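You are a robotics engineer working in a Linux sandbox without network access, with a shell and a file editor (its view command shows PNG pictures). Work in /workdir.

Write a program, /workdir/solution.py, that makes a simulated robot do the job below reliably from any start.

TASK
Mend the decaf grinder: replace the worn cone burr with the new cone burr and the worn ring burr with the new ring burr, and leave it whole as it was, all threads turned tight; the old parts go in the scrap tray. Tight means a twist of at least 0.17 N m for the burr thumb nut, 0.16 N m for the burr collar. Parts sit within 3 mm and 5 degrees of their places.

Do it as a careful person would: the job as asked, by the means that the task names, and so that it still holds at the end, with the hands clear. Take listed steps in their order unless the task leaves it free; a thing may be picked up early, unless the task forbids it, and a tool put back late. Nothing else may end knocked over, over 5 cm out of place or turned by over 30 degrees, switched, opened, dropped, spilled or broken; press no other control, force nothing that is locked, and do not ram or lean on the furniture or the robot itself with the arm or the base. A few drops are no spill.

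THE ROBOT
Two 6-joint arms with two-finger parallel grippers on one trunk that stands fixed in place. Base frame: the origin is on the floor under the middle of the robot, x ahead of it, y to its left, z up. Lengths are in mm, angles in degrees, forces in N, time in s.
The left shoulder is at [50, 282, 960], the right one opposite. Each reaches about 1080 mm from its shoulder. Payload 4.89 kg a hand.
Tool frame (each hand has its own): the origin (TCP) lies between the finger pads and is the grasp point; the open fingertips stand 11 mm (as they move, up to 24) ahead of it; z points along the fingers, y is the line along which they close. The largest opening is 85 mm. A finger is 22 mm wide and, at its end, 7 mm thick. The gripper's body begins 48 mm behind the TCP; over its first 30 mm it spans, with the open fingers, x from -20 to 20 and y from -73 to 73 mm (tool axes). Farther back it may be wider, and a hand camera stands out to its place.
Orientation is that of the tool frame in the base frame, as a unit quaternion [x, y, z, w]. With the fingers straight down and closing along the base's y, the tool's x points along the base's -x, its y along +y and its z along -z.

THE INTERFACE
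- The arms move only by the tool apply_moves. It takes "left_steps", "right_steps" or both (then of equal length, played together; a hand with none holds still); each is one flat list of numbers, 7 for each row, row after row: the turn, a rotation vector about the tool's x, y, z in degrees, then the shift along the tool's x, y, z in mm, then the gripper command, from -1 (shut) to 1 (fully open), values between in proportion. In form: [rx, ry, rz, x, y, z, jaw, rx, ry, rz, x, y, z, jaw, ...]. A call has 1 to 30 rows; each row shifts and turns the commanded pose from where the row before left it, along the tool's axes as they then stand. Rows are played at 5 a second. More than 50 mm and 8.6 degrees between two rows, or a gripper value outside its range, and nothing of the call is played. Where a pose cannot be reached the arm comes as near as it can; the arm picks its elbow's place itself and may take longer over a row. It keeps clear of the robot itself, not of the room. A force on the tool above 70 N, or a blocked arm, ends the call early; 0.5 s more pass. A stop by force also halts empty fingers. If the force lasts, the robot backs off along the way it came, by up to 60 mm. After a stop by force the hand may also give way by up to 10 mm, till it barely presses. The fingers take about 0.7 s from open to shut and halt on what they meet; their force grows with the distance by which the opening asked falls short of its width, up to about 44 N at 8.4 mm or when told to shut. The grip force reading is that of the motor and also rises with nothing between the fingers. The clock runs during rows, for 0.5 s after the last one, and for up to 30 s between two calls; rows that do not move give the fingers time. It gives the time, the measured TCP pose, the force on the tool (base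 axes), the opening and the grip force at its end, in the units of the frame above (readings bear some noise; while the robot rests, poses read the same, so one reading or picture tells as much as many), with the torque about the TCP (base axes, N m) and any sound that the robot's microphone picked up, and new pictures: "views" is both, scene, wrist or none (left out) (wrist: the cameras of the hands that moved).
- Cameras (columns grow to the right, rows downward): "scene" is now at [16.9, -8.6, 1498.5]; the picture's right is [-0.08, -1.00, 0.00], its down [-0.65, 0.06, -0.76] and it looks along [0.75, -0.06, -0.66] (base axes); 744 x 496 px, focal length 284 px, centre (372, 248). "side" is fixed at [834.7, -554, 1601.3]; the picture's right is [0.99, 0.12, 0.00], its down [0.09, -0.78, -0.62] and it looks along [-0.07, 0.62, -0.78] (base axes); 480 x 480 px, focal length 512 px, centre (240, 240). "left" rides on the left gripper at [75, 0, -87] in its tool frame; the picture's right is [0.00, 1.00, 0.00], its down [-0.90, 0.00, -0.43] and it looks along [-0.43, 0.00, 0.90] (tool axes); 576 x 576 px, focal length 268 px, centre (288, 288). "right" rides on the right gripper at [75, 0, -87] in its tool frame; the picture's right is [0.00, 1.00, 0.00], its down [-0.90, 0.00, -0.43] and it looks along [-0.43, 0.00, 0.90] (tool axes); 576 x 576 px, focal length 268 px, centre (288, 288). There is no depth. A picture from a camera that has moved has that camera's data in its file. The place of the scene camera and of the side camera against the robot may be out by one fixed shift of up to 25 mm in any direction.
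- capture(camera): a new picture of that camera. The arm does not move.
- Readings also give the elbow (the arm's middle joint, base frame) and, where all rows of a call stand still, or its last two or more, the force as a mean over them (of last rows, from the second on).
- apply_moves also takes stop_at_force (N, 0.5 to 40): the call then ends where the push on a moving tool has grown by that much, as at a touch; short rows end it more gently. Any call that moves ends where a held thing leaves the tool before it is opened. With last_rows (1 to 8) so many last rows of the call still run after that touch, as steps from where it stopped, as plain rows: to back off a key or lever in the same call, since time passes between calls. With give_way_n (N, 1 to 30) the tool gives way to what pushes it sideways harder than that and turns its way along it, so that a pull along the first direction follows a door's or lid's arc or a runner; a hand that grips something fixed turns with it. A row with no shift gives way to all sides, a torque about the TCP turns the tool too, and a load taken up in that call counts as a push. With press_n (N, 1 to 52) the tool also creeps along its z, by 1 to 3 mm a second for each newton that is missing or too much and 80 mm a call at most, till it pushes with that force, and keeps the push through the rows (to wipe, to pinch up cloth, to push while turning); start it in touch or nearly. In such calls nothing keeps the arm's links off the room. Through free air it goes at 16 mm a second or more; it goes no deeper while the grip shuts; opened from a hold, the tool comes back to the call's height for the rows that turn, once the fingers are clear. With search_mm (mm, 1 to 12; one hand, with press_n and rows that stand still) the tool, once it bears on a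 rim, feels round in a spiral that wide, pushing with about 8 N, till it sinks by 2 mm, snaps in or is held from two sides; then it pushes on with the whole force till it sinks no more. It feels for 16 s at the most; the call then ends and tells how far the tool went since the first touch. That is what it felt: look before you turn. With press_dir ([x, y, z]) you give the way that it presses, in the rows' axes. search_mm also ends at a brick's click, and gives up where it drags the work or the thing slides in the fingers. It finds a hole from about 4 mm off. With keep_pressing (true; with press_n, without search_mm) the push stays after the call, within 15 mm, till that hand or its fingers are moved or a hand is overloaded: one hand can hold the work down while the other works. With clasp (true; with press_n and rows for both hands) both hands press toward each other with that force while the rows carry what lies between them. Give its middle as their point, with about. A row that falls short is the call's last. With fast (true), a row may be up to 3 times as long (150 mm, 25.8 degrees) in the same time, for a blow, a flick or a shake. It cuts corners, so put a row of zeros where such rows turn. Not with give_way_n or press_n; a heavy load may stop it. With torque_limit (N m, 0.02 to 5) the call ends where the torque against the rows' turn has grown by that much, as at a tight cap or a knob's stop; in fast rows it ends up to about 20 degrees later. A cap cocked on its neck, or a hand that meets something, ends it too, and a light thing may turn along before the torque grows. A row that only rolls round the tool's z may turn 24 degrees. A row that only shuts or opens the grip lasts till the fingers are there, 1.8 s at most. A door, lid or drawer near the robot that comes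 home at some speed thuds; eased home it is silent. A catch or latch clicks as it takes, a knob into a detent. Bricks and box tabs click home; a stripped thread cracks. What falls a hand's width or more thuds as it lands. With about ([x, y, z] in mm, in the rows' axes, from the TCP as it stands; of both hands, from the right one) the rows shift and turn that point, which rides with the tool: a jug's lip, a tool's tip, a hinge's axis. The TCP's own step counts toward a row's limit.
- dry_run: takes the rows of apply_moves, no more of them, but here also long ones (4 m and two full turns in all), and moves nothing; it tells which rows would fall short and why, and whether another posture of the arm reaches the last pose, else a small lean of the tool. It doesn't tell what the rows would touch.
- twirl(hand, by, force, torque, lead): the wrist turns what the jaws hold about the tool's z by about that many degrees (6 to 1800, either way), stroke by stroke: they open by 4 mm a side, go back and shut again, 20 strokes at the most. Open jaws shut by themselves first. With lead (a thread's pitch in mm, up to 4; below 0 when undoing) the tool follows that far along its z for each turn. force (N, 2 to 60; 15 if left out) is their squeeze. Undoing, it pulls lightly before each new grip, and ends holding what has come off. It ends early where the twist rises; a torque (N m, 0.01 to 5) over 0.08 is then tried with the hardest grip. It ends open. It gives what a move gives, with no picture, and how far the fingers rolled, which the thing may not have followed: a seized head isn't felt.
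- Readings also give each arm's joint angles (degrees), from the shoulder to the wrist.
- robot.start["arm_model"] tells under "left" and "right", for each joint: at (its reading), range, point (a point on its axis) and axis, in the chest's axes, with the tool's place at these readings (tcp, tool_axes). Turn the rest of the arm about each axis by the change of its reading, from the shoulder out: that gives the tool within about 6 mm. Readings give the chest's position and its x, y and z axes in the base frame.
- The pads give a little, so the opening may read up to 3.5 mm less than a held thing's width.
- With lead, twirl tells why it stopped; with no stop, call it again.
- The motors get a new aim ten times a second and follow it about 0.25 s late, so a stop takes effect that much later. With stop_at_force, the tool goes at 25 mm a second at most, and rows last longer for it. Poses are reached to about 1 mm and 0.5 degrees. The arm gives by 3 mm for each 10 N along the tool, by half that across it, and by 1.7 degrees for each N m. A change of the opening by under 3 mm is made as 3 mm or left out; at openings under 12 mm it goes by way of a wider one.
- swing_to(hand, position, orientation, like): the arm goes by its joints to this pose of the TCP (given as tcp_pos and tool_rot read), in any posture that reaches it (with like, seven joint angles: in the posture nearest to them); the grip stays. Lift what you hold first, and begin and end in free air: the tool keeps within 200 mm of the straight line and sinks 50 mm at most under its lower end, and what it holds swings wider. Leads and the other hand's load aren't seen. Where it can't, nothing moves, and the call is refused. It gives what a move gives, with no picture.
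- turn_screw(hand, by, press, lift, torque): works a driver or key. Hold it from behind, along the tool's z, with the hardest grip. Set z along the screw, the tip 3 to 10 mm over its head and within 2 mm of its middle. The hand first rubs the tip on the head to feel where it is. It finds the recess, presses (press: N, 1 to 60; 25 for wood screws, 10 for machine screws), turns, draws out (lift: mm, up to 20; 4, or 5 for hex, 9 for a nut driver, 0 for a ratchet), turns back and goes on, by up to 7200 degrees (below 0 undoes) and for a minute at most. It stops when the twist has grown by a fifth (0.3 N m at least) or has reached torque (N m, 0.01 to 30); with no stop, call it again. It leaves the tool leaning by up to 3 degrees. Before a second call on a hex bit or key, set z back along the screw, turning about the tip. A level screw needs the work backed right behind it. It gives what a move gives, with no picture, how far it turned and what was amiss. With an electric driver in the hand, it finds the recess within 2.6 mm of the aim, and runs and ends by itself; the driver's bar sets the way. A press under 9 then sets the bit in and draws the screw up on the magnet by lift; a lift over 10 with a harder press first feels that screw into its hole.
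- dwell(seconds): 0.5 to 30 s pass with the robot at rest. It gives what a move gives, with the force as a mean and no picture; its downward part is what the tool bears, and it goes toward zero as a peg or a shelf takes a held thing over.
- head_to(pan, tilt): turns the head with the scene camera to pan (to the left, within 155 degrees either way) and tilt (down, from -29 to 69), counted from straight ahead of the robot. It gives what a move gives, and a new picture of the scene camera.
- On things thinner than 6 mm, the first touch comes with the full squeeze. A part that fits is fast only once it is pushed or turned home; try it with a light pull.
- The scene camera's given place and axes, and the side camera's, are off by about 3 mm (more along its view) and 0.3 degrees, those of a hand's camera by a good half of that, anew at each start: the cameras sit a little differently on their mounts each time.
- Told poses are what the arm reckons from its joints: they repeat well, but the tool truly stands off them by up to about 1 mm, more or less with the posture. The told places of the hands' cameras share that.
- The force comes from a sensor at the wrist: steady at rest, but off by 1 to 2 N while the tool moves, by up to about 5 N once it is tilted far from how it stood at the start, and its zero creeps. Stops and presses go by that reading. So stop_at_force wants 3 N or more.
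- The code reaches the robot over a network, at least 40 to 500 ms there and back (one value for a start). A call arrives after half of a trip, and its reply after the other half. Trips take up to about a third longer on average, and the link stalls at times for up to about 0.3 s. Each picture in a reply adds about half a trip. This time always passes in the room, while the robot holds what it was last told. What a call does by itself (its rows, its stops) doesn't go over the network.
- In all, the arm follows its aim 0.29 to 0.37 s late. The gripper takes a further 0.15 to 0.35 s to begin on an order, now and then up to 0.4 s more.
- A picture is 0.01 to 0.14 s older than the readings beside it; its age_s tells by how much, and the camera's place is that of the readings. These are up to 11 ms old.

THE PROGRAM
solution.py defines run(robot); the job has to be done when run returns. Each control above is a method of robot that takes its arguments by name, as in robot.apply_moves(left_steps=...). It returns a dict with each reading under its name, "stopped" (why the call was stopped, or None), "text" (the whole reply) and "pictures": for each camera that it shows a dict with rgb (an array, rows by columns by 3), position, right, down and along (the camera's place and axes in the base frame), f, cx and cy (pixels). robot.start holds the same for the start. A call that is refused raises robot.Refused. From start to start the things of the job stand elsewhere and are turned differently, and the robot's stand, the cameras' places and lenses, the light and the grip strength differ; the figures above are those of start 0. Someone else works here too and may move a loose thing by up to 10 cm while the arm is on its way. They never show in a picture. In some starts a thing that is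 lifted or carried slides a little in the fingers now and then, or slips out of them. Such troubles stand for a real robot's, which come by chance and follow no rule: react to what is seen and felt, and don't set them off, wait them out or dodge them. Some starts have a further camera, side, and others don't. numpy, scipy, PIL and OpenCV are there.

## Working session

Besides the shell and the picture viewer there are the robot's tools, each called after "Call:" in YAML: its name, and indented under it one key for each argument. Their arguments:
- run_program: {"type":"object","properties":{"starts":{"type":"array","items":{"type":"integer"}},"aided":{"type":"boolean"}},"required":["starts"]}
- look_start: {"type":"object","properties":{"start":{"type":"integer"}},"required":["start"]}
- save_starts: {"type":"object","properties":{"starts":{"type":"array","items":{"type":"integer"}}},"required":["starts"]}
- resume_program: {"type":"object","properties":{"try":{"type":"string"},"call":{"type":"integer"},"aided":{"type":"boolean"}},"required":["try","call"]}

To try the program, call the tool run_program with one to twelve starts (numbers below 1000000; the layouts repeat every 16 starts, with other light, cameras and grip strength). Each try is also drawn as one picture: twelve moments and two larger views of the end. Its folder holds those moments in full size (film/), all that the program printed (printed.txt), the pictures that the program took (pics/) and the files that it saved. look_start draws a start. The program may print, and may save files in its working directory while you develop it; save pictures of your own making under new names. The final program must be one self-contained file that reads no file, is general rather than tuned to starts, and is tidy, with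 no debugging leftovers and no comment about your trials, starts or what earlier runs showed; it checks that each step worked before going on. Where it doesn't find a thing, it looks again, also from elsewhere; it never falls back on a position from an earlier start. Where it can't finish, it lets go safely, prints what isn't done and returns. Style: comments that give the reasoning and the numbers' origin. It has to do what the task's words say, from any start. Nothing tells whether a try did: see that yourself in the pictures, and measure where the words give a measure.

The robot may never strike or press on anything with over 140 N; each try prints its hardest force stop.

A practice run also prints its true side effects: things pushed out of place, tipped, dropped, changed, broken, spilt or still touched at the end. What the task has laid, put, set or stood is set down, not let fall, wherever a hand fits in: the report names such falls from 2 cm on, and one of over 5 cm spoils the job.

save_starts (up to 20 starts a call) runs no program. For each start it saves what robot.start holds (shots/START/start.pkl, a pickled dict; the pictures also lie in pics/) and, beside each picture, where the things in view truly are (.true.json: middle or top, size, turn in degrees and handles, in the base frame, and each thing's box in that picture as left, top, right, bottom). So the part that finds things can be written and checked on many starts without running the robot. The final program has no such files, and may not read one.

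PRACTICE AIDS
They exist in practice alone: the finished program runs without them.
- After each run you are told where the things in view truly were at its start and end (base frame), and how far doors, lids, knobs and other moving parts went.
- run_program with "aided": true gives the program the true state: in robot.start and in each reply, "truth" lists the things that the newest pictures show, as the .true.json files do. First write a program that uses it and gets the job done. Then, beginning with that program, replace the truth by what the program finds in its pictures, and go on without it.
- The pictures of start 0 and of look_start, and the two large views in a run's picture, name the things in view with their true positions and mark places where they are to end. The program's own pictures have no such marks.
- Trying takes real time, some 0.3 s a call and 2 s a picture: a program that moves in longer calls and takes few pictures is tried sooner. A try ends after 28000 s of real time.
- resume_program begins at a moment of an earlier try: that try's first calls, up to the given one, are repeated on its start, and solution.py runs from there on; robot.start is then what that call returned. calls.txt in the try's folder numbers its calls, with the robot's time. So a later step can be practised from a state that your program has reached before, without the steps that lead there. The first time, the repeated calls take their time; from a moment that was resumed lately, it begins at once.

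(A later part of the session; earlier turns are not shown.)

View /tmp/a.png

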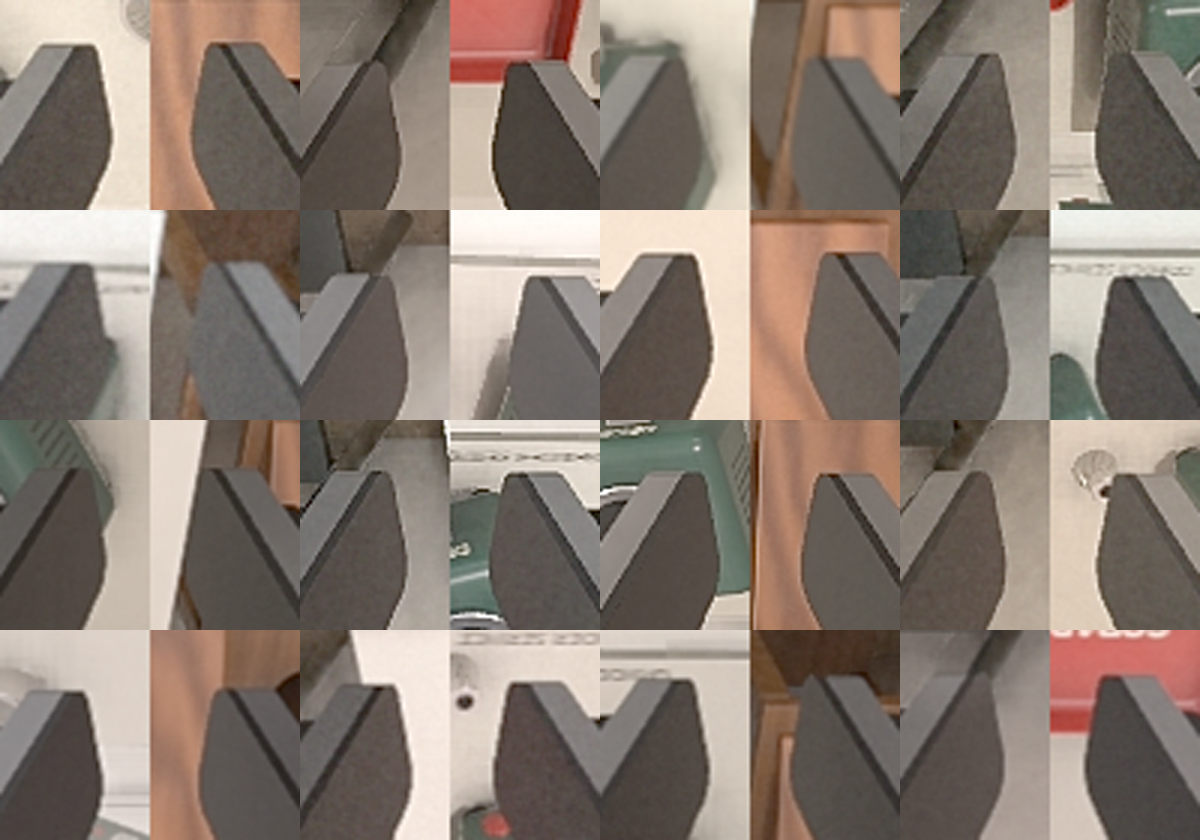

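```bash
cd /workdir; mkdir -p src; cat > src/10_arm.py <<'E'

# ---------------------------------------------------------------- geometry

UP = np.array([0.0, 0.0, 1.0])
FLIP = np.diag([-1.0, 1.0, -1.0])        # fingers straight down, closing along y


def unit(v):
    v = np.asarray(v, float)
    return v / max(np.linalg.norm(v), 1e-12)


def turn(axis, degrees):
    return Rotation.from_rotvec(unit(axis) * np.radians(degrees)).as_matrix()


def wrap(degrees, period=360.0):
    return (degrees + period / 2) % period - period / 2


def heading(degrees):
    return np.array([np.cos(np.radians(degrees)), np.sin(np.radians(degrees)), 0.0])


def tilt_to(axis):
    """The shortest rotation that takes UP to axis."""
    c = np.cross(UP, axis)
    if np.linalg.norm(c) < 1e-9:
        return np.eye(3) if axis[2] > 0 else turn([1, 0, 0], 180)
    return turn(c, np.degrees(np.arctan2(np.linalg.norm(c), axis[2])))


def angle_between(a, b):
    return float(np.degrees(np.arccos(np.clip(np.dot(unit(a), unit(b)), -1, 1))))


def down(yaw=0.0, lean=0.0):
    """Tool pointing down. At yaw 0 the camera is on the robot's side; a lean
    swings the fingers away from the camera's side, about the closing line."""
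    return turn(UP, yaw) @ FLIP @ turn([0, 1, 0], -lean)


def yaw_of(R):
    flat = tilt_to(-R[:, 2]).T @ R
    return float(np.degrees(np.arctan2(-flat[1, 0], -flat[0, 0])))


def tip_ahead(width):
    """How far the fingertips stand ahead of the TCP: each swings on a 57.5 mm
    link, which gives the stated 11 mm when open and 24 mm when nearly shut."""
    return np.sqrt(57.5 ** 2 - (37.0 - (85.4 - width) / 2) ** 2) - 33.0


class Trouble(Exception):
    """A step did not work and can't be put right."""


# ---------------------------------------------------------------- the arms

class Arm:
    """One hand: its readings, its reach and its plain moves."""

    def __init__(self, link, name):
        self.link, self.name = link, name
        start = link.reading
        joints = start["arm_model"][name]
        point, axis = np.array(joints["point"]), np.array(joints["axis"])
        self.base = point[0] + start["chest position"]
        self.side = 1.0 if name == "left" else -1.0
        across = axis[1]

        def in_plane(v):
            return np.linalg.norm(v - across * (v @ across))

        self.offset = abs((point[5] - point[0]) @ across)
        self.length = in_plane(point[3] - point[1]) + in_plane(point[4] - point[3])
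        self.wrist = in_plane(point[5] - point[4])
        self.tool = np.linalg.norm(np.array(joints["tcp"]) - point[5])
        self.opening = 85.0
        self.camera = HandCamera()

    pos = property(lambda self: np.array(self.link.reading[self.name + "_tcp_pos"], float))
    rot = property(lambda self: Rotation.from_quat(self.link.reading[self.name + "_tool_rot"]).as_matrix())
    width = property(lambda self: self.link.reading[self.name + "_grip_width"])
    force = property(lambda self: np.array(self.link.reading[self.name + "_ft_force"], float))
    twist = property(lambda self: self.link.reading[self.name + "_torque"][2])

    def bearing(self, p):
        """The direction of the arm's plane when its wrist is over p."""
        d = p[:2] - self.base[:2]
        inward = np.arcsin(min(1.0, self.offset / np.linalg.norm(d)))
        return float(np.degrees(np.arctan2(d[1], d[0]) + self.side * inward))

    def spare_reach(self, p, R):
        """How many mm the arm is short of full stretch at this pose."""
        z = R[:, 2]
        w = p - self.tool * z
        ahead = heading(self.bearing(w))
        link = unit(np.cross(z, np.cross(UP, ahead)))
        d = w - self.wrist * link - self.base
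        return self.length - np.hypot(d @ ahead, d[2])

    def roll(self, p, R):
        """About the last joint's angle, which may be 175 degrees either way."""
        return wrap(yaw_of(R) - self.bearing(p - self.tool * R[:, 2]))

    def between(self, a, b, mm, degrees):
        """Poses from a to b. The yaw goes the way round that the wrist allows."""
        (p0, R0), (p1, R1) = a, b
        y0, y1 = (self.roll(p, R) + self.bearing(p - self.tool * R[:, 2]) for p, R in (a, b))
        swing = angle_between(R0[:, 2], R1[:, 2]) + abs(y1 - y0)
        n = int(max(1, np.ceil(np.linalg.norm(p1 - p0) / mm), np.ceil(swing / degrees)))
        return [(p0 + (p1 - p0) * t,
                 tilt_to(-unit(R0[:, 2] * (1 - t) + R1[:, 2] * t)) @ down(y0 + (y1 - y0) * t))
                for t in np.arange(1, n + 1) / n]

    def play(self, rows, **options):
        """Plays rows of turn and shift; returns why it stopped, or None."""
        jaw = float(np.clip(self.opening / 42.5 - 1, -1, 1))
        for i in range(0, len(rows), 30):
            steps = [float(v) for row in rows[i:i + 30] for v in (*row, jaw)]
            stopped = self.link.call("apply_moves", **{self.name + "_steps": steps}, **options)["stopped"]
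            if stopped:
                return stopped
        return None

    def follow(self, poses, mm=30.0, **options):
        """Moves through the poses in straight lines, mm to a row."""
        rows, here = [], (self.pos, self.rot)
        for pose in poses:
            for p, R in self.between(here, pose, mm, 7.5):
                rows.append([*Rotation.from_matrix(here[1].T @ R).as_rotvec(degrees=True),
                             *(here[1].T @ (p - here[0]))])
                here = (p, R)
        if "stop_at_force" not in options:
            rows.append([0] * 6)         # lets the arm catch up before it is read
        return self.play(rows, **options)

    def settle(self, p, R, within=0.25):
        """Takes out the millimetre or so by which a long move misses."""
        for _ in range(5):
            off = Rotation.from_matrix(self.rot.T @ R).magnitude()
            if np.linalg.norm(self.pos - p) < within and np.degrees(off) < within:
                break
            self.follow([(p, R)])

    def jaws(self, opening):
        self.opening = opening
        self.play([[0] * 6])
        return self.width

    def picture(self):
        return View(self.link.call("capture", camera=self.name)["pictures"][self.name], self)


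class Link:
    """The robot and its newest readings."""

    def __init__(self, robot):
        self.robot, self.reading = robot, dict(robot.start)

    def call(self, control, **arguments):
        self.reading.update(getattr(self.robot, control)(**arguments))
        return self.reading
E
cat > dev/collect.py <<'E'
import pickle
class HandCamera: pass
def View(p, arm):
    p=dict(p); p['tcp']=arm.pos; p['R']=arm.rot; p['hand']=arm.name; p['width']=arm.width; return p
def run(robot):
    L=Link(robot); A={h:Arm(L,h) for h in ('left','right')}
    T={}; out={}
    def note():
        for t in L.reading.get('truth') or []: T[t['name']]=t
    note()
    def snap(a,tag):
        out[tag]=a.picture(); note()
    def park(a): a.follow([(np.array([560,a.side*380,1080.]),down())],45)
    def aim(a,target,dist,yaw,off=0):
        for lean in range(0,45,3):
            R=tilt_to(unit(UP*np.cos(np.radians(lean))-heading(a.bearing(np.array(target)))*np.sin(np.radians(lean))))@down(yaw)
            p=np.array(target)-dist*R[:,2]+off*(-R[:,0])
            if a.spare_reach(p,R)>6: return p,R
    l,r=A['left'],A['right']
    park(l)
    r.follow([(np.array([790,-150,1060.]),down(0,10))],45); snap(r,'hi_r'); park(r)
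    l.follow([(np.array([790,150,1060.]),down(0,10))],45); snap(l,'hi_l')
    B=np.array(T['grinder service board']['centre']) if 'grinder service board' in T else np.array([820,-20,766.])
    G=np.array(T['burr thumb nut']['centre'])
    for a,dys in ((l,(230,100)),(r,(-170,-30))):
        for dy in dys:
            a.follow([aim(a,[B[0],B[1]+dy,772],200,0,25)],45); snap(a,f'lo{dy}')
        park(a)
    w=max(A.values(),key=lambda a:a.spare_reach(G+[0,0,55],down())+(20 if a is r else 0))
    print('work',w.name,w.spare_reach(G+[0,0,55],down()))
    w.follow([(G+[-60,0,100],down()),(G+[0,0,50],down())],40)
    for i,(y,z) in enumerate([(0,50),(-100,30),(-20,30),(100,30)]):
        p=G+[0,0,z]; w.follow([(p,down(y))]); e=[np.linalg.norm(w.pos-p).round(2)]
        for k in range(3 if i<2 else 0):
            w.follow([(p,down(y))]); e.append(np.linalg.norm(w.pos-p).round(2))
        print('err',*e,np.degrees(Rotation.from_matrix(w.rot.T@down(y)).magnitude()).round(2),end='; ')
        snap(w,f'g{i}')
    w.follow([(G+[0,0,50],down()),(G+[-60,0,100],down())],40); park(w)
    for n in ('ring','cone'):
        P=np.array(T[f'new {n} burr']['centre'])
        a=max(A.values(),key=lambda a:a.spare_reach(P,down()))
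        a.follow([aim(a,P,190,0)],45)
        near=np.linalg.norm(P[:2]-G[:2])<135
        for i,y in enumerate([0,-70,70]):
            a.follow([aim(a,P,135 if near else 60,y)]); snap(a,f'{n}{i}')
        a.follow([aim(a,P,190,0)],45); park(a)
    print('\n',T.get('burr change leaflet'),T.get('grinder service board',{}).get('centre'))
    pickle.dump((out,T),open('data.pkl','wb'))
E
(echo "import numpy as np
from scipy.spatial.transform import Rotation"; cat src/10_arm.py dev/collect.py) > solution.py; python3 - <<'E'
import pickle
exec(open('/workdir/solution.py').read())
class R: start=pickle.load(open('/workdir/shots/0/start.pkl','rb'))
L=Link(R); a=Arm(L,'right'); l=Arm(L,'left')
print(a.base,a.offset,a.length,a.wrist,a.tool)
print(a.spare_reach(np.array([891.2,-64.3,924.1]),down()),a.spare_reach(np.array([814.7,109.1,822.8]),down()),a.spare_reach(np.array([985.1,-35.6,1059.5]),down(0,35.4)))
print(a.roll(a.pos,a.rot),l.roll(l.pos,l.rot),yaw_of(down(33,20)),down(0,20)[:,2])
E
```

```text
[  60.1 -420.   960.1] 133.98189000000002 816.9653242691625 0.007545861659348071 261.95730568167016
-105.17445074939053 -103.32946878599364 -91.68398551655764
8.378705673517203 4.066424311248738 33.0 [ 0.34202014  0.         -0.93969262]
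```

```bash
cd /workdir; python3 - <<'E'
s=open('src/10_arm.py').read()
s=s.replace("""        self.wrist = in_plane(point[5] - point[4])
        self.tool = np.linalg.norm(np.array(joints["tcp"]) - point[5])
""","""        self.wrist = abs((point[6] - point[5]) @ axis[5])
        self.tool = abs((joints["tcp"] - point[5]) @ axis[6])
""")
open('src/10_arm.py','w').write(s)
E
(echo "import numpy as np
from scipy.spatial.transform import Rotation"; cat src/10_arm.py dev/collect.py) > solution.py; python3 - <<'E'
import pickle
exec(open('/workdir/solution.py').read())
class R: start=pickle.load(open('/workdir/shots/0/start.pkl','rb'))
L=Link(R); a=Arm(L,'right'); l=Arm(L,'left')
print(a.base,a.offset,a.length,a.wrist,a.tool)
print(a.spare_reach(np.array([891.2,-64.3,924.1]),down()),a.spare_reach(np.array([814.7,109.1,822.8]),down()),a.spare_reach(np.array([985.1,-35.6,1059.5]),down(0,35.4)))
E
```

```text
[  60.1 -420.   960.1] 133.98189000000002 816.9653242691625 99.96812999999997 242.13171
-3.420225923659359 -1.6274531347701213 -0.05107864130582129
```

Call:
run_program:
  starts: [0,1,2,3,4,5,6,7]
  aided: true

```text
start 0: the program ran to its end; ended at 90 s after 51 calls; force stops 0; side effects: none; picture: runs/010_start0/film.png
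truly, at the start (base frame, mm): grinder motor unit middle [838.0, -68.0, 829.0], turned -52.0 degrees; new cone burr middle [714.0, 13.0, 785.0], turned -160.0 degrees; new ring burr middle [783.0, 110.0, 784.0], turned 129.0 degrees; burr thumb nut middle [845.0, -63.0, 881.0], turned -52.0 degrees; burr collar middle [845.0, -63.0, 869.0], turned -52.0 degrees; worn ring burr middle [845.0, -63.0, 860.0], turned -52.0 degrees; burr scrap top [797.0, -240.0, 776.0], turned -89.0 degrees; scrap tray middle [797.0, -240.0, 784.0], turned -89.0 degrees
truly, at the end (base frame, mm): grinder motor unit middle [838.0, -68.0, 829.0], turned -52.0 degrees; new cone burr middle [714.0, 13.0, 785.0], turned -160.0 degrees; new ring burr middle [783.0, 110.0, 784.0], turned 129.0 degrees; burr thumb nut middle [845.0, -63.0, 881.0], turned -52.0 degrees; burr collar middle [845.0, -63.0, 869.0], turned -52.0 degrees; worn ring burr middle [845.0, -63.0, 860.0], turned -52.0 degrees; burr scrap top [797.0, -240.0, 776.0], turned -89.0 degrees; scrap tray middle [797.0, -240.0, 784.0], turned -89.0 degrees
work right 34.15544785619272
err 0.64 0.57 0.75 0.93 0.34; err 0.85 0.22 0.81 0.1 0.45; err 0.32 0.27; err 0.81 0.27; 
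 {'name': 'burr change leaflet', 'centre': [1076.0, 51.0, 903.0], 'size': [420.0, 145.0, 287.0], 'yaw': -90.0, 'tilt': 0, 'foot_top_z': [760.0, 1047.0]} [830.0, -35.0, 766.0]

start 1: the program ran to its end; ended at 98 s after 51 calls; force stops 0; side effects: none; picture: runs/010_start1/film.png
truly, at the start (base frame, mm): grinder motor unit middle [804.0, -117.0, 829.0], turned -85.0 degrees; new cone burr middle [725.0, 8.0, 785.0], turned 122.0 degrees; new ring burr middle [801.0, -4.0, 784.0], turned 107.0 degrees; burr thumb nut middle [813.0, -116.0, 881.0], turned -85.0 degrees; burr collar middle [813.0, -116.0, 869.0], turned -85.0 degrees; burr scrap top [734.0, -262.0, 776.0], turned -92.0 degrees; scrap tray middle [734.0, -262.0, 784.0], turned -92.0 degrees
truly, at the end (base frame, mm): grinder motor unit middle [804.0, -117.0, 829.0], turned -85.0 degrees; new cone burr middle [725.0, 8.0, 785.0], turned 122.0 degrees; new ring burr middle [801.0, -4.0, 784.0], turned 107.0 degrees; burr thumb nut middle [813.0, -116.0, 881.0], turned -85.0 degrees; burr collar middle [813.0, -116.0, 869.0], turned -85.0 degrees; burr scrap top [734.0, -262.0, 776.0], turned -92.0 degrees; scrap tray middle [734.0, -262.0, 784.0], turned -92.0 degrees
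work right 82.95261166650278
err 0.67 0.59 1.07 0.97 0.0; err 0.57 1.07 0.5 0.42 0.34; err 0.36 0.22; err 0.33 0.18; 
 {'name': 'burr change leaflet', 'centre': [1016.0, -21.0, 903.0], 'size': [420.0, 145.0, 287.0], 'yaw': -93.0, 'tilt': 0, 'foot_top_z': [760.0, 1047.0]} [777.0, -59.0, 766.0]

start 2: the program ran to its end; ended at 89 s after 51 calls; force stops 0; side effects: none; picture: runs/010_start2/film.png
truly, at the start (base frame, mm): grinder motor unit middle [790.0, 18.0, 829.0], turned -97.0 degrees; new cone burr middle [917.0, 194.0, 785.0], turned -120.0 degrees; new ring burr middle [825.0, 231.0, 784.0], turned 172.0 degrees; burr thumb nut middle [799.0, 17.0, 881.0], turned -97.0 degrees; burr collar middle [799.0, 17.0, 869.0], turned -97.0 degrees; worn cone burr middle [799.0, 17.0, 861.0], turned -97.0 degrees; worn ring burr middle [799.0, 17.0, 860.0], turned -97.0 degrees; burr scrap top [792.0, -151.0, 776.0], turned -92.0 degrees; scrap tray middle [792.0, -151.0, 784.0], turned -92.0 degrees
truly, at the end (base frame, mm): grinder motor unit middle [790.0, 18.0, 829.0], turned -97.0 degrees; new cone burr middle [917.0, 194.0, 785.0], turned -120.0 degrees; new ring burr middle [825.0, 231.0, 784.0], turned 172.0 degrees; burr thumb nut middle [799.0, 17.0, 881.0], turned -97.0 degrees; burr collar middle [799.0, 17.0, 869.0], turned -97.0 degrees; worn cone burr middle [799.0, 17.0, 861.0], turned -97.0 degrees; worn ring burr middle [799.0, 17.0, 860.0], turned -97.0 degrees; burr scrap top [792.0, -151.0, 776.0], turned -92.0 degrees; scrap tray middle [792.0, -151.0, 784.0], turned -92.0 degrees
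work right 37.81051037025304
err 0.92 0.42 0.59 0.58 0.47; err 0.37 0.24 1.14 0.46 0.41; err 0.28 0.3; err 0.88 0.25; 
 {'name': 'burr change leaflet', 'centre': [1064.0, 36.0, 903.0], 'size': [420.0, 145.0, 287.0], 'yaw': -92.0, 'tilt': 0, 'foot_top_z': [760.0, 1047.0]} [834.0, 53.0, 766.0]

start 3: the program ran to its end; ended at 98 s after 51 calls; force stops 0; side effects: none; picture: runs/010_start3/film.png
truly, at the start (base frame, mm): grinder motor unit middle [856.0, -184.0, 829.0], turned -54.0 degrees; new cone burr middle [822.0, 73.0, 785.0], turned -71.0 degrees; new ring burr middle [882.0, 125.0, 784.0], turned 107.0 degrees; burr thumb nut middle [864.0, -179.0, 881.0], turned -54.0 degrees; burr collar middle [864.0, -179.0, 869.0], turned -54.0 degrees; worn ring burr middle [864.0, -179.0, 860.0], turned -54.0 degrees; burr scrap top [804.0, -348.0, 776.0], turned -90.0 degrees
truly, at the end (base frame, mm): grinder motor unit middle [856.0, -184.0, 829.0], turned -54.0 degrees; new cone burr middle [822.0, 73.0, 785.0], turned -71.0 degrees; new ring burr middle [882.0, 125.0, 784.0], turned 107.0 degrees; burr thumb nut middle [864.0, -179.0, 881.0], turned -54.0 degrees; burr collar middle [864.0, -179.0, 869.0], turned -54.0 degrees; worn ring burr middle [864.0, -179.0, 860.0], turned -54.0 degrees; burr scrap top [804.0, -348.0, 776.0], turned -90.0 degrees; scrap tray middle [804.0, -348.0, 784.0], turned -90.0 degrees
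work right 56.642207258625604
err 0.94 0.51 0.7 0.37 0.41; err 0.37 0.71 0.58 0.44 0.45; err 0.14 0.23; err 0.32 0.26; 
 {'name': 'burr change leaflet', 'centre': [1080.0, -120.0, 903.0], 'size': [420.0, 145.0, 287.0], 'yaw': -90.0, 'tilt': 0, 'foot_top_z': [760.0, 1047.0]} [841.0, -143.0, 766.0]

start 4: the program ran to its end; ended at 105 s after 51 calls; force stops 0; side effects: none; picture: runs/010_start4/film.png
truly, at the start (base frame, mm): grinder motor unit middle [796.0, -40.0, 829.0], turned -72.0 degrees; new cone burr middle [738.0, 86.0, 785.0], turned -70.0 degrees; new ring burr middle [790.0, 207.0, 784.0], turned 50.0 degrees; burr thumb nut middle [804.0, -37.0, 881.0], turned -72.0 degrees; burr collar middle [804.0, -37.0, 869.0], turned -72.0 degrees; worn cone burr middle [804.0, -37.0, 861.0], turned -72.0 degrees; worn ring burr middle [804.0, -37.0, 860.0], turned -72.0 degrees; burr scrap top [798.0, -204.0, 776.0], turned -90.0 degrees; scrap tray middle [798.0, -204.0, 784.0], turned -90.0 degrees
truly, at the end (base frame, mm): grinder motor unit middle [796.0, -40.0, 829.0], turned -72.0 degrees; new cone burr middle [738.0, 86.0, 785.0], turned -70.0 degrees; new ring burr middle [790.0, 207.0, 784.0], turned 50.0 degrees; burr thumb nut middle [804.0, -37.0, 881.0], turned -72.0 degrees; burr collar middle [804.0, -37.0, 869.0], turned -72.0 degrees; worn cone burr middle [804.0, -37.0, 861.0], turned -72.0 degrees; worn ring burr middle [804.0, -37.0, 860.0], turned -72.0 degrees; burr scrap top [798.0, -204.0, 776.0], turned -90.0 degrees; scrap tray middle [798.0, -204.0, 784.0], turned -90.0 degrees
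work right 58.735267631629085
err 0.51 0.14 0.36 1.12 0.32; err 1.32 0.41 0.67 0.65 0.27; err 0.35 0.26; err 0.45 0.32; 
 {'name': 'burr change leaflet', 'centre': [1058.0, 15.0, 903.0], 'size': [420.0, 145.0, 287.0], 'yaw': -90.0, 'tilt': 0, 'foot_top_z': [760.0, 1047.0]} [835.0, 1.0, 766.0]

start 5: the program ran to its end; ended at 90 s after 51 calls; force stops 0; side effects: none; picture: runs/010_start5/film.png
truly, at the start (base frame, mm): grinder motor unit middle [765.0, 76.0, 829.0], turned -83.0 degrees; new cone burr middle [740.0, -28.0, 785.0], turned -114.0 degrees; new ring burr middle [881.0, 264.0, 784.0], turned 113.0 degrees; burr thumb nut middle [773.0, 78.0, 881.0], turned -83.0 degrees; burr collar middle [773.0, 78.0, 869.0], turned -83.0 degrees; worn ring burr middle [773.0, 78.0, 860.0], turned -83.0 degrees; burr scrap top [745.0, -159.0, 776.0], turned -90.0 degrees; scrap tray middle [745.0, -159.0, 784.0], turned -90.0 degrees
truly, at the end (base frame, mm): grinder motor unit middle [765.0, 76.0, 829.0], turned -83.0 degrees; new cone burr middle [740.0, -28.0, 785.0], turned -114.0 degrees; new ring burr middle [881.0, 264.0, 784.0], turned 113.0 degrees; burr thumb nut middle [773.0, 78.0, 881.0], turned -83.0 degrees; burr collar middle [773.0, 78.0, 869.0], turned -83.0 degrees; worn ring burr middle [773.0, 78.0, 860.0], turned -83.0 degrees; burr scrap top [745.0, -159.0, 776.0], turned -90.0 degrees; scrap tray middle [745.0, -159.0, 784.0], turned -90.0 degrees
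work left 103.60962280599381
err 0.2 0.83 0.94 0.91 0.41; err 0.54 0.54 0.51 1.14 0.02; err 0.61 0.27; err 0.78 0.21; 
 {'name': 'burr change leaflet', 'centre': [1007.0, -19.0, 903.0], 'size': [420.0, 145.0, 287.0], 'yaw': -87.0, 'tilt': 0, 'foot_top_z': [760.0, 1047.0]} [779.0, 47.0, 766.0]

start 6: the program ran to its end; ended at 110 s after 51 calls; force stops 0; side effects: none; picture: runs/010_start6/film.png
truly, at the start (base frame, mm): grinder motor unit middle [804.0, -30.0, 829.0], turned -73.0 degrees; new cone burr middle [678.0, -106.0, 785.0], turned 97.0 degrees; new ring burr middle [870.0, 99.0, 784.0], turned -51.0 degrees; burr thumb nut middle [812.0, -27.0, 881.0], turned -73.0 degrees; burr collar middle [812.0, -27.0, 869.0], turned -73.0 degrees; worn cone burr middle [812.0, -27.0, 861.0], turned -73.0 degrees; worn ring burr middle [812.0, -27.0, 860.0], turned -73.0 degrees; burr scrap top [737.0, -261.0, 776.0], turned -90.0 degrees; scrap tray middle [737.0, -261.0, 784.0], turned -90.0 degrees; grinder service board middle [773.0, -56.0, 766.0], turned -90.0 degrees
truly, at the end (base frame, mm): grinder motor unit middle [804.0, -30.0, 829.0], turned -73.0 degrees; new cone burr middle [678.0, -106.0, 785.0], turned 97.0 degrees; new ring burr middle [870.0, 99.0, 784.0], turned -51.0 degrees; burr thumb nut middle [812.0, -27.0, 881.0], turned -73.0 degrees; burr collar middle [812.0, -27.0, 869.0], turned -73.0 degrees; worn cone burr middle [812.0, -27.0, 861.0], turned -73.0 degrees; worn ring burr middle [812.0, -27.0, 860.0], turned -73.0 degrees; burr scrap top [737.0, -261.0, 776.0], turned -90.0 degrees; scrap tray middle [737.0, -261.0, 784.0], turned -90.0 degrees
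work right 47.3935817909786
err 0.79 0.55 0.88 0.57 0.34; err 0.51 0.24 0.86 0.49 0.28; err 0.17 0.14; err 0.14 0.32; 
 {'name': 'burr change leaflet', 'centre': [1018.0, -16.0, 903.0], 'size': [420.0, 145.0, 287.0], 'yaw': -90.0, 'tilt': 0, 'foot_top_z': [760.0, 1047.0]} [773.0, -56.0, 766.0]

start 7: the program ran to its end; ended at 105 s after 51 calls; force stops 0; side effects: none; picture: runs/010_start7/film.png
truly, at the start (base frame, mm): grinder motor unit middle [829.0, -69.0, 829.0], turned -69.0 degrees; new cone burr middle [802.0, 80.0, 785.0], turned -112.0 degrees; new ring burr middle [923.0, 59.0, 784.0], turned -28.0 degrees; burr thumb nut middle [838.0, -66.0, 881.0], turned -69.0 degrees; burr collar middle [838.0, -66.0, 869.0], turned -69.0 degrees; worn cone burr middle [838.0, -66.0, 861.0], turned -69.0 degrees; worn ring burr middle [838.0, -66.0, 860.0], turned -69.0 degrees; burr scrap top [793.0, -263.0, 776.0], turned -90.0 degrees; scrap tray middle [793.0, -263.0, 784.0], turned -90.0 degrees
truly, at the end (base frame, mm): grinder motor unit middle [829.0, -69.0, 829.0], turned -69.0 degrees; new cone burr middle [802.0, 80.0, 785.0], turned -112.0 degrees; new ring burr middle [872.0, 102.0, 784.0], turned -22.0 degrees; burr thumb nut middle [838.0, -66.0, 881.0], turned -69.0 degrees; burr collar middle [838.0, -66.0, 869.0], turned -69.0 degrees; worn cone burr middle [838.0, -66.0, 861.0], turned -69.0 degrees; worn ring burr middle [838.0, -66.0, 860.0], turned -69.0 degrees; burr scrap top [793.0, -263.0, 776.0], turned -90.0 degrees; scrap tray middle [793.0, -263.0, 784.0], turned -90.0 degrees
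work right 41.340074252500244
err 1.16 0.3 0.22 0.32 0.16; err 0.79 0.52 0.86 0.99 0.49; err 0.83 0.12; err 0.95 0.28; 
 {'name': 'burr change leaflet', 'centre': [1063.0, 42.0, 903.0], 'size': [420.0, 145.0, 287.0], 'yaw': -92.0, 'tilt': 0, 'foot_top_z': [760.0, 1047.0]} [829.0, -58.0, 766.0]
```

Call:
run_program:
  starts: [8,9,10,11,12,13,14,15]
  aided: true

```text
start 8: the program ran to its end; ended at 103 s after 51 calls; force stops 0; side effects: none; picture: runs/011_start8/film.png
truly, at the start (base frame, mm): grinder motor unit middle [814.0, -46.0, 829.0], turned -91.0 degrees; new cone burr middle [778.0, 87.0, 785.0], turned 160.0 degrees; new ring burr middle [870.0, 231.0, 784.0], turned -161.0 degrees; burr thumb nut middle [823.0, -46.0, 881.0], turned -91.0 degrees; burr collar middle [823.0, -46.0, 869.0], turned -91.0 degrees; worn ring burr middle [823.0, -46.0, 860.0], turned -91.0 degrees; burr scrap top [793.0, -231.0, 776.0], turned -89.0 degrees; scrap tray middle [793.0, -231.0, 784.0], turned -89.0 degrees
truly, at the end (base frame, mm): grinder motor unit middle [814.0, -46.0, 829.0], turned -91.0 degrees; new cone burr middle [778.0, 87.0, 785.0], turned 160.0 degrees; new ring burr middle [870.0, 231.0, 784.0], turned -161.0 degrees; burr thumb nut middle [823.0, -46.0, 881.0], turned -91.0 degrees; burr collar middle [823.0, -46.0, 869.0], turned -91.0 degrees; worn ring burr middle [823.0, -46.0, 860.0], turned -91.0 degrees; burr scrap top [793.0, -231.0, 776.0], turned -89.0 degrees; scrap tray middle [793.0, -231.0, 784.0], turned -89.0 degrees
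work right 46.388942807227636
err 0.65 0.77 0.92 0.59 0.34; err 1.1 0.37 0.41 0.86 0.29; err 0.87 0.32; err 1.06 0.16; 
 {'name': 'burr change leaflet', 'centre': [1060.0, -1.0, 903.0], 'size': [420.0, 145.0, 287.0], 'yaw': -89.0, 'tilt': 0, 'foot_top_z': [760.0, 1047.0]} [825.0, -25.0, 766.0]

start 9: the program ran to its end; ended at 99 s after 51 calls; force stops 0; side effects: none; picture: runs/011_start9/film.png
truly, at the start (base frame, mm): grinder motor unit middle [887.0, -98.0, 829.0], turned -99.0 degrees; new cone burr middle [940.0, 230.0, 785.0], turned -178.0 degrees; new ring burr middle [874.0, 105.0, 784.0], turned -8.0 degrees; burr thumb nut middle [896.0, -100.0, 881.0], turned -99.0 degrees; burr collar middle [896.0, -100.0, 869.0], turned -99.0 degrees; worn cone burr middle [896.0, -100.0, 861.0], turned -99.0 degrees; worn ring burr middle [896.0, -100.0, 860.0], turned -99.0 degrees; burr scrap top [884.0, -263.0, 776.0], turned -91.0 degrees
truly, at the end (base frame, mm): grinder motor unit middle [887.0, -98.0, 829.0], turned -99.0 degrees; new cone burr middle [940.0, 230.0, 785.0], turned -178.0 degrees; new ring burr middle [874.0, 105.0, 784.0], turned -8.0 degrees; burr thumb nut middle [896.0, -100.0, 881.0], turned -99.0 degrees; burr collar middle [896.0, -100.0, 869.0], turned -99.0 degrees; worn cone burr middle [896.0, -100.0, 861.0], turned -99.0 degrees; worn ring burr middle [896.0, -100.0, 860.0], turned -99.0 degrees; burr scrap top [884.0, -263.0, 776.0], turned -91.0 degrees
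work right 2.2437266481622373
err 0.46 0.6 0.42 0.32 0.38; err 0.37 0.37 1.0 0.73 0.37; err 0.79 0.3; err 0.7 0.23; 
 {'name': 'burr change leaflet', 'centre': [1175.0, -124.0, 903.0], 'size': [420.0, 145.0, 287.0], 'yaw': -92.0, 'tilt': 0, 'foot_top_z': [760.0, 1047.0]} [923.0, -59.0, 766.0]

start 10: the program ran to its end; ended at 99 s after 51 calls; force stops 0; side effects: none; picture: runs/011_start10/film.png
truly, at the start (base frame, mm): grinder motor unit middle [825.0, -90.0, 829.0], turned -82.0 degrees; new cone burr middle [853.0, 265.0, 779.0], turned 163.0 degrees; new ring burr middle [847.0, 20.0, 784.0], turned -173.0 degrees; burr thumb nut middle [834.0, -88.0, 881.0], turned -82.0 degrees; burr collar middle [834.0, -88.0, 869.0], turned -82.0 degrees; worn cone burr middle [834.0, -88.0, 861.0], turned -82.0 degrees; worn ring burr middle [834.0, -88.0, 860.0], turned -82.0 degrees; burr scrap top [833.0, -244.0, 776.0], turned -91.0 degrees; scrap tray middle [833.0, -244.0, 784.0], turned -91.0 degrees
truly, at the end (base frame, mm): grinder motor unit middle [825.0, -90.0, 829.0], turned -82.0 degrees; new cone burr middle [853.0, 265.0, 779.0], turned 163.0 degrees; new ring burr middle [847.0, 20.0, 784.0], turned -173.0 degrees; burr thumb nut middle [834.0, -88.0, 881.0], turned -82.0 degrees; burr collar middle [834.0, -88.0, 869.0], turned -82.0 degrees; worn cone burr middle [834.0, -88.0, 861.0], turned -82.0 degrees; worn ring burr middle [834.0, -88.0, 860.0], turned -82.0 degrees; burr scrap top [833.0, -244.0, 776.0], turned -91.0 degrees; scrap tray middle [833.0, -244.0, 784.0], turned -91.0 degrees
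work right 53.72428798483293
err 0.77 0.75 1.12 1.14 0.41; err 0.85 0.91 0.89 0.85 0.32; err 0.75 0.22; err 0.82 0.22; 
 {'name': 'burr change leaflet', 'centre': [1107.0, -54.0, 903.0], 'size': [420.0, 145.0, 287.0], 'yaw': -89.0, 'tilt': 0, 'foot_top_z': [760.0, 1047.0]} [871.0, -40.0, 766.0]

start 11: the program ran to its end; ended at 111 s after 51 calls; force stops 0; side effects: none; picture: runs/011_start11/film.png
truly, at the start (base frame, mm): grinder motor unit middle [783.0, -46.0, 829.0], turned -70.0 degrees; new cone burr middle [922.0, 212.0, 785.0], turned 93.0 degrees; new ring burr middle [930.0, 141.0, 784.0], turned -125.0 degrees; burr thumb nut middle [791.0, -43.0, 881.0], turned -70.0 degrees; burr collar middle [791.0, -43.0, 869.0], turned -70.0 degrees; worn cone burr middle [791.0, -43.0, 861.0], turned -70.0 degrees; worn ring burr middle [791.0, -43.0, 860.0], turned -70.0 degrees; burr scrap top [787.0, -203.0, 776.0], turned -91.0 degrees; scrap tray middle [787.0, -203.0, 784.0], turned -91.0 degrees; grinder service board middle [825.0, 2.0, 766.0], turned -91.0 degrees
truly, at the end (base frame, mm): grinder motor unit middle [783.0, -46.0, 829.0], turned -70.0 degrees; new cone burr middle [865.0, 255.0, 785.0], turned 88.0 degrees; new ring burr middle [930.0, 141.0, 784.0], turned -125.0 degrees; burr thumb nut middle [791.0, -43.0, 881.0], turned -70.0 degrees; burr collar middle [791.0, -43.0, 869.0], turned -70.0 degrees; worn cone burr middle [791.0, -43.0, 861.0], turned -70.0 degrees; worn ring burr middle [791.0, -43.0, 860.0], turned -70.0 degrees; burr scrap top [787.0, -203.0, 776.0], turned -91.0 degrees; scrap tray middle [787.0, -203.0, 784.0], turned -91.0 degrees
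work right 72.89267760262976
err 0.9 0.73 1.12 0.68 0.41; err 0.45 0.41 0.52 0.42 0.41; err 0.44 0.36; err 0.62 0.6; 
 {'name': 'burr change leaflet', 'centre': [1065.0, 11.0, 903.0], 'size': [420.0, 145.0, 287.0], 'yaw': -89.0, 'tilt': 0, 'foot_top_z': [760.0, 1047.0]} [825.0, 2.0, 766.0]

start 12: the program ran to its end; ended at 94 s after 51 calls; force stops 0; side effects: none; picture: runs/011_start12/film.png
truly, at the start (base frame, mm): grinder motor unit middle [871.0, -61.0, 829.0], turned -81.0 degrees; new cone burr middle [911.0, 301.0, 779.0], turned -97.0 degrees; new ring burr middle [923.0, 234.0, 784.0], turned 101.0 degrees; burr thumb nut middle [880.0, -59.0, 881.0], turned -81.0 degrees; burr collar middle [880.0, -59.0, 869.0], turned -81.0 degrees; worn cone burr middle [880.0, -59.0, 861.0], turned -81.0 degrees; worn ring burr middle [880.0, -59.0, 860.0], turned -81.0 degrees; burr scrap top [831.0, -208.0, 776.0], turned -90.0 degrees; grinder service board middle [866.0, -3.0, 766.0], turned -90.0 degrees
truly, at the end (base frame, mm): grinder motor unit middle [871.0, -61.0, 829.0], turned -81.0 degrees; new cone burr middle [911.0, 301.0, 779.0], turned -97.0 degrees; new ring burr middle [923.0, 234.0, 784.0], turned 101.0 degrees; burr thumb nut middle [880.0, -59.0, 881.0], turned -81.0 degrees; burr collar middle [880.0, -59.0, 869.0], turned -81.0 degrees; worn cone burr middle [880.0, -59.0, 861.0], turned -81.0 degrees; worn ring burr middle [880.0, -59.0, 860.0], turned -81.0 degrees; burr scrap top [831.0, -208.0, 776.0], turned -90.0 degrees; scrap tray middle [831.0, -208.0, 784.0], turned -90.0 degrees
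work right 1.1884981395151044
err 0.51 0.37 1.2 0.71 0.43; err 0.71 0.85 0.73 0.7 0.16; err 0.2 0.04; err 0.66 0.23; 
 {'name': 'burr change leaflet', 'centre': [1105.0, 18.0, 903.0], 'size': [420.0, 145.0, 287.0], 'yaw': -96.0, 'tilt': 0, 'foot_top_z': [760.0, 1047.0]} [866.0, -3.0, 766.0]

start 13: the program ran to its end; ended at 94 s after 51 calls; force stops 0; side effects: none; picture: runs/011_start13/film.png
truly, at the start (base frame, mm): grinder motor unit middle [829.0, 56.0, 829.0], turned -96.0 degrees; new cone burr middle [945.0, 82.0, 785.0], turned -55.0 degrees; new ring burr middle [808.0, 276.0, 784.0], turned 75.0 degrees; burr thumb nut middle [838.0, 55.0, 881.0], turned -96.0 degrees; burr collar middle [838.0, 55.0, 869.0], turned -96.0 degrees; worn cone burr middle [838.0, 55.0, 861.0], turned -96.0 degrees; worn ring burr middle [838.0, 55.0, 860.0], turned -96.0 degrees; burr scrap top [806.0, -194.0, 776.0], turned -89.0 degrees; scrap tray middle [806.0, -194.0, 784.0], turned -89.0 degrees
truly, at the end (base frame, mm): grinder motor unit middle [829.0, 56.0, 829.0], turned -96.0 degrees; new cone burr middle [945.0, 82.0, 785.0], turned -55.0 degrees; new ring burr middle [758.0, 217.0, 784.0], turned 84.0 degrees; burr thumb nut middle [838.0, 55.0, 881.0], turned -96.0 degrees; burr collar middle [838.0, 55.0, 869.0], turned -96.0 degrees; worn cone burr middle [838.0, 55.0, 861.0], turned -96.0 degrees; worn ring burr middle [838.0, 55.0, 860.0], turned -96.0 degrees; burr scrap top [806.0, -194.0, 776.0], turned -89.0 degrees; scrap tray middle [806.0, -194.0, 784.0], turned -89.0 degrees
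work left 37.19550964051109
err 0.37 0.45 0.46 0.37 0.43; err 0.94 0.83 0.81 0.98 0.47; err 0.96 0.3; err 1.38 0.18; 
 {'name': 'burr change leaflet', 'centre': [1062.0, -78.0, 903.0], 'size': [420.0, 145.0, 287.0], 'yaw': -90.0, 'tilt': 0, 'foot_top_z': [760.0, 1047.0]} [839.0, 11.0, 766.0]

start 14: the program ran to its end; ended at 110 s after 51 calls; force stops 0; side effects: none; picture: runs/011_start14/film.png
truly, at the start (base frame, mm): grinder motor unit middle [791.0, -121.0, 829.0], turned -89.0 degrees; new cone burr middle [744.0, 10.0, 785.0], turned 59.0 degrees; new ring burr middle [785.0, 199.0, 784.0], turned -147.0 degrees; burr thumb nut middle [800.0, -121.0, 881.0], turned -89.0 degrees; burr collar middle [800.0, -121.0, 869.0], turned -89.0 degrees; worn cone burr middle [800.0, -121.0, 861.0], turned -89.0 degrees; worn ring burr middle [800.0, -121.0, 860.0], turned -89.0 degrees; burr scrap top [729.0, -267.0, 776.0], turned -90.0 degrees; grinder service board middle [766.0, -62.0, 766.0], turned -90.0 degrees; scrap tray middle [729.0, -267.0, 784.0], turned -90.0 degrees
truly, at the end (base frame, mm): grinder motor unit middle [791.0, -121.0, 829.0], turned -89.0 degrees; new cone burr middle [744.0, 10.0, 785.0], turned 59.0 degrees; new ring burr middle [785.0, 199.0, 784.0], turned -147.0 degrees; burr thumb nut middle [800.0, -121.0, 881.0], turned -89.0 degrees; burr collar middle [800.0, -121.0, 869.0], turned -89.0 degrees; worn cone burr middle [800.0, -121.0, 861.0], turned -89.0 degrees; worn ring burr middle [800.0, -121.0, 860.0], turned -89.0 degrees; burr scrap top [729.0, -267.0, 776.0], turned -90.0 degrees; scrap tray middle [729.0, -267.0, 784.0], turned -90.0 degrees
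work right 96.4039788287763
err 0.81 0.66 0.54 0.95 0.26; err 0.17 0.17 1.1 0.3 0.23; err 0.78 0.14; err 0.71 0.22; 
 {'name': 'burr change leaflet', 'centre': [1014.0, 29.0, 903.0], 'size': [420.0, 145.0, 287.0], 'yaw': -95.0, 'tilt': 0, 'foot_top_z': [760.0, 1047.0]} [766.0, -62.0, 766.0]

start 15: the program ran to its end; ended at 87 s after 51 calls; force stops 0; side effects: none; picture: runs/011_start15/film.png
truly, at the start (base frame, mm): grinder motor unit middle [767.0, 41.0, 829.0], turned -99.0 degrees; new cone burr middle [787.0, 139.0, 785.0], turned 22.0 degrees; new ring burr middle [886.0, 25.0, 784.0], turned -11.0 degrees; burr thumb nut middle [776.0, 40.0, 881.0], turned -99.0 degrees; burr collar middle [776.0, 40.0, 869.0], turned -99.0 degrees; worn cone burr middle [776.0, 40.0, 861.0], turned -99.0 degrees; worn ring burr middle [776.0, 40.0, 860.0], turned -99.0 degrees; burr scrap top [785.0, -201.0, 776.0], turned -90.0 degrees; scrap tray middle [785.0, -201.0, 784.0], turned -90.0 degrees
truly, at the end (base frame, mm): grinder motor unit middle [767.0, 41.0, 829.0], turned -99.0 degrees; new cone burr middle [787.0, 139.0, 785.0], turned 22.0 degrees; new ring burr middle [886.0, 25.0, 784.0], turned -11.0 degrees; burr thumb nut middle [776.0, 40.0, 881.0], turned -99.0 degrees; burr collar middle [776.0, 40.0, 869.0], turned -99.0 degrees; worn cone burr middle [776.0, 40.0, 861.0], turned -99.0 degrees; worn ring burr middle [776.0, 40.0, 860.0], turned -99.0 degrees; burr scrap top [785.0, -201.0, 776.0], turned -90.0 degrees; scrap tray middle [785.0, -201.0, 784.0], turned -90.0 degrees
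work left 84.05479880134953
err 0.82 0.73 0.81 0.67 0.36; err 0.68 0.28 0.3 0.3 0.34; err 0.36 0.36; err 0.75 0.28; 
 {'name': 'burr change leaflet', 'centre': [1058.0, 60.0, 903.0], 'size': [420.0, 145.0, 287.0], 'yaw': -87.0, 'tilt': 0, 'foot_top_z': [760.0, 1047.0]} [819.0, 4.0, 766.0]
```

```bash
cd /workdir
cat > dev/data.py <<'E'
import pickle,glob
def load(s):
    return pickle.load(open(glob.glob(f'/workdir/runs/01[01]_start{s}/data.pkl')[0],'rb'))
E
python3 - <<'E'
import sys; sys.path.insert(0,'dev')
from data import load
import numpy as np,cv2
rows=[]
for s in (13,12):
    V,T=load(s)
    rows.append(np.hstack([cv2.resize(V[t]['rgb'][:460],None,fx=.62,fy=.62,interpolation=cv2.INTER_AREA) for t in ('hi_r','hi_l','lo100','lo230')]))
cv2.imwrite('/tmp/a.png',np.vstack(rows)[...,::-1])
def proj(v,P):
    d=np.array(P)-v['position']; z=d@v['along']; return v['cx']+v['f']*(d@v['right'])/z, v['cy']+v['f']*(d@v['down'])/z
ims=[]
for s in range(16):
    V,T=load(s)
    for n in ('ring','cone'):
        v=V[n+'0']; u,w=map(int,proj(v,T[f'new {n} burr']['centre']))
        r=56 if n=='ring' else 38
        ims.append(cv2.resize(v['rgb'][w-r:w+r,u-r:u+r],(180,180),interpolation=cv2.INTER_CUBIC))
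cv2.imwrite('/tmp/b.png',np.vstack([np.hstack(ims[i*8:i*8+8]) for i in range(4)])[...,::-1])
E
```

```text
(no output)
```

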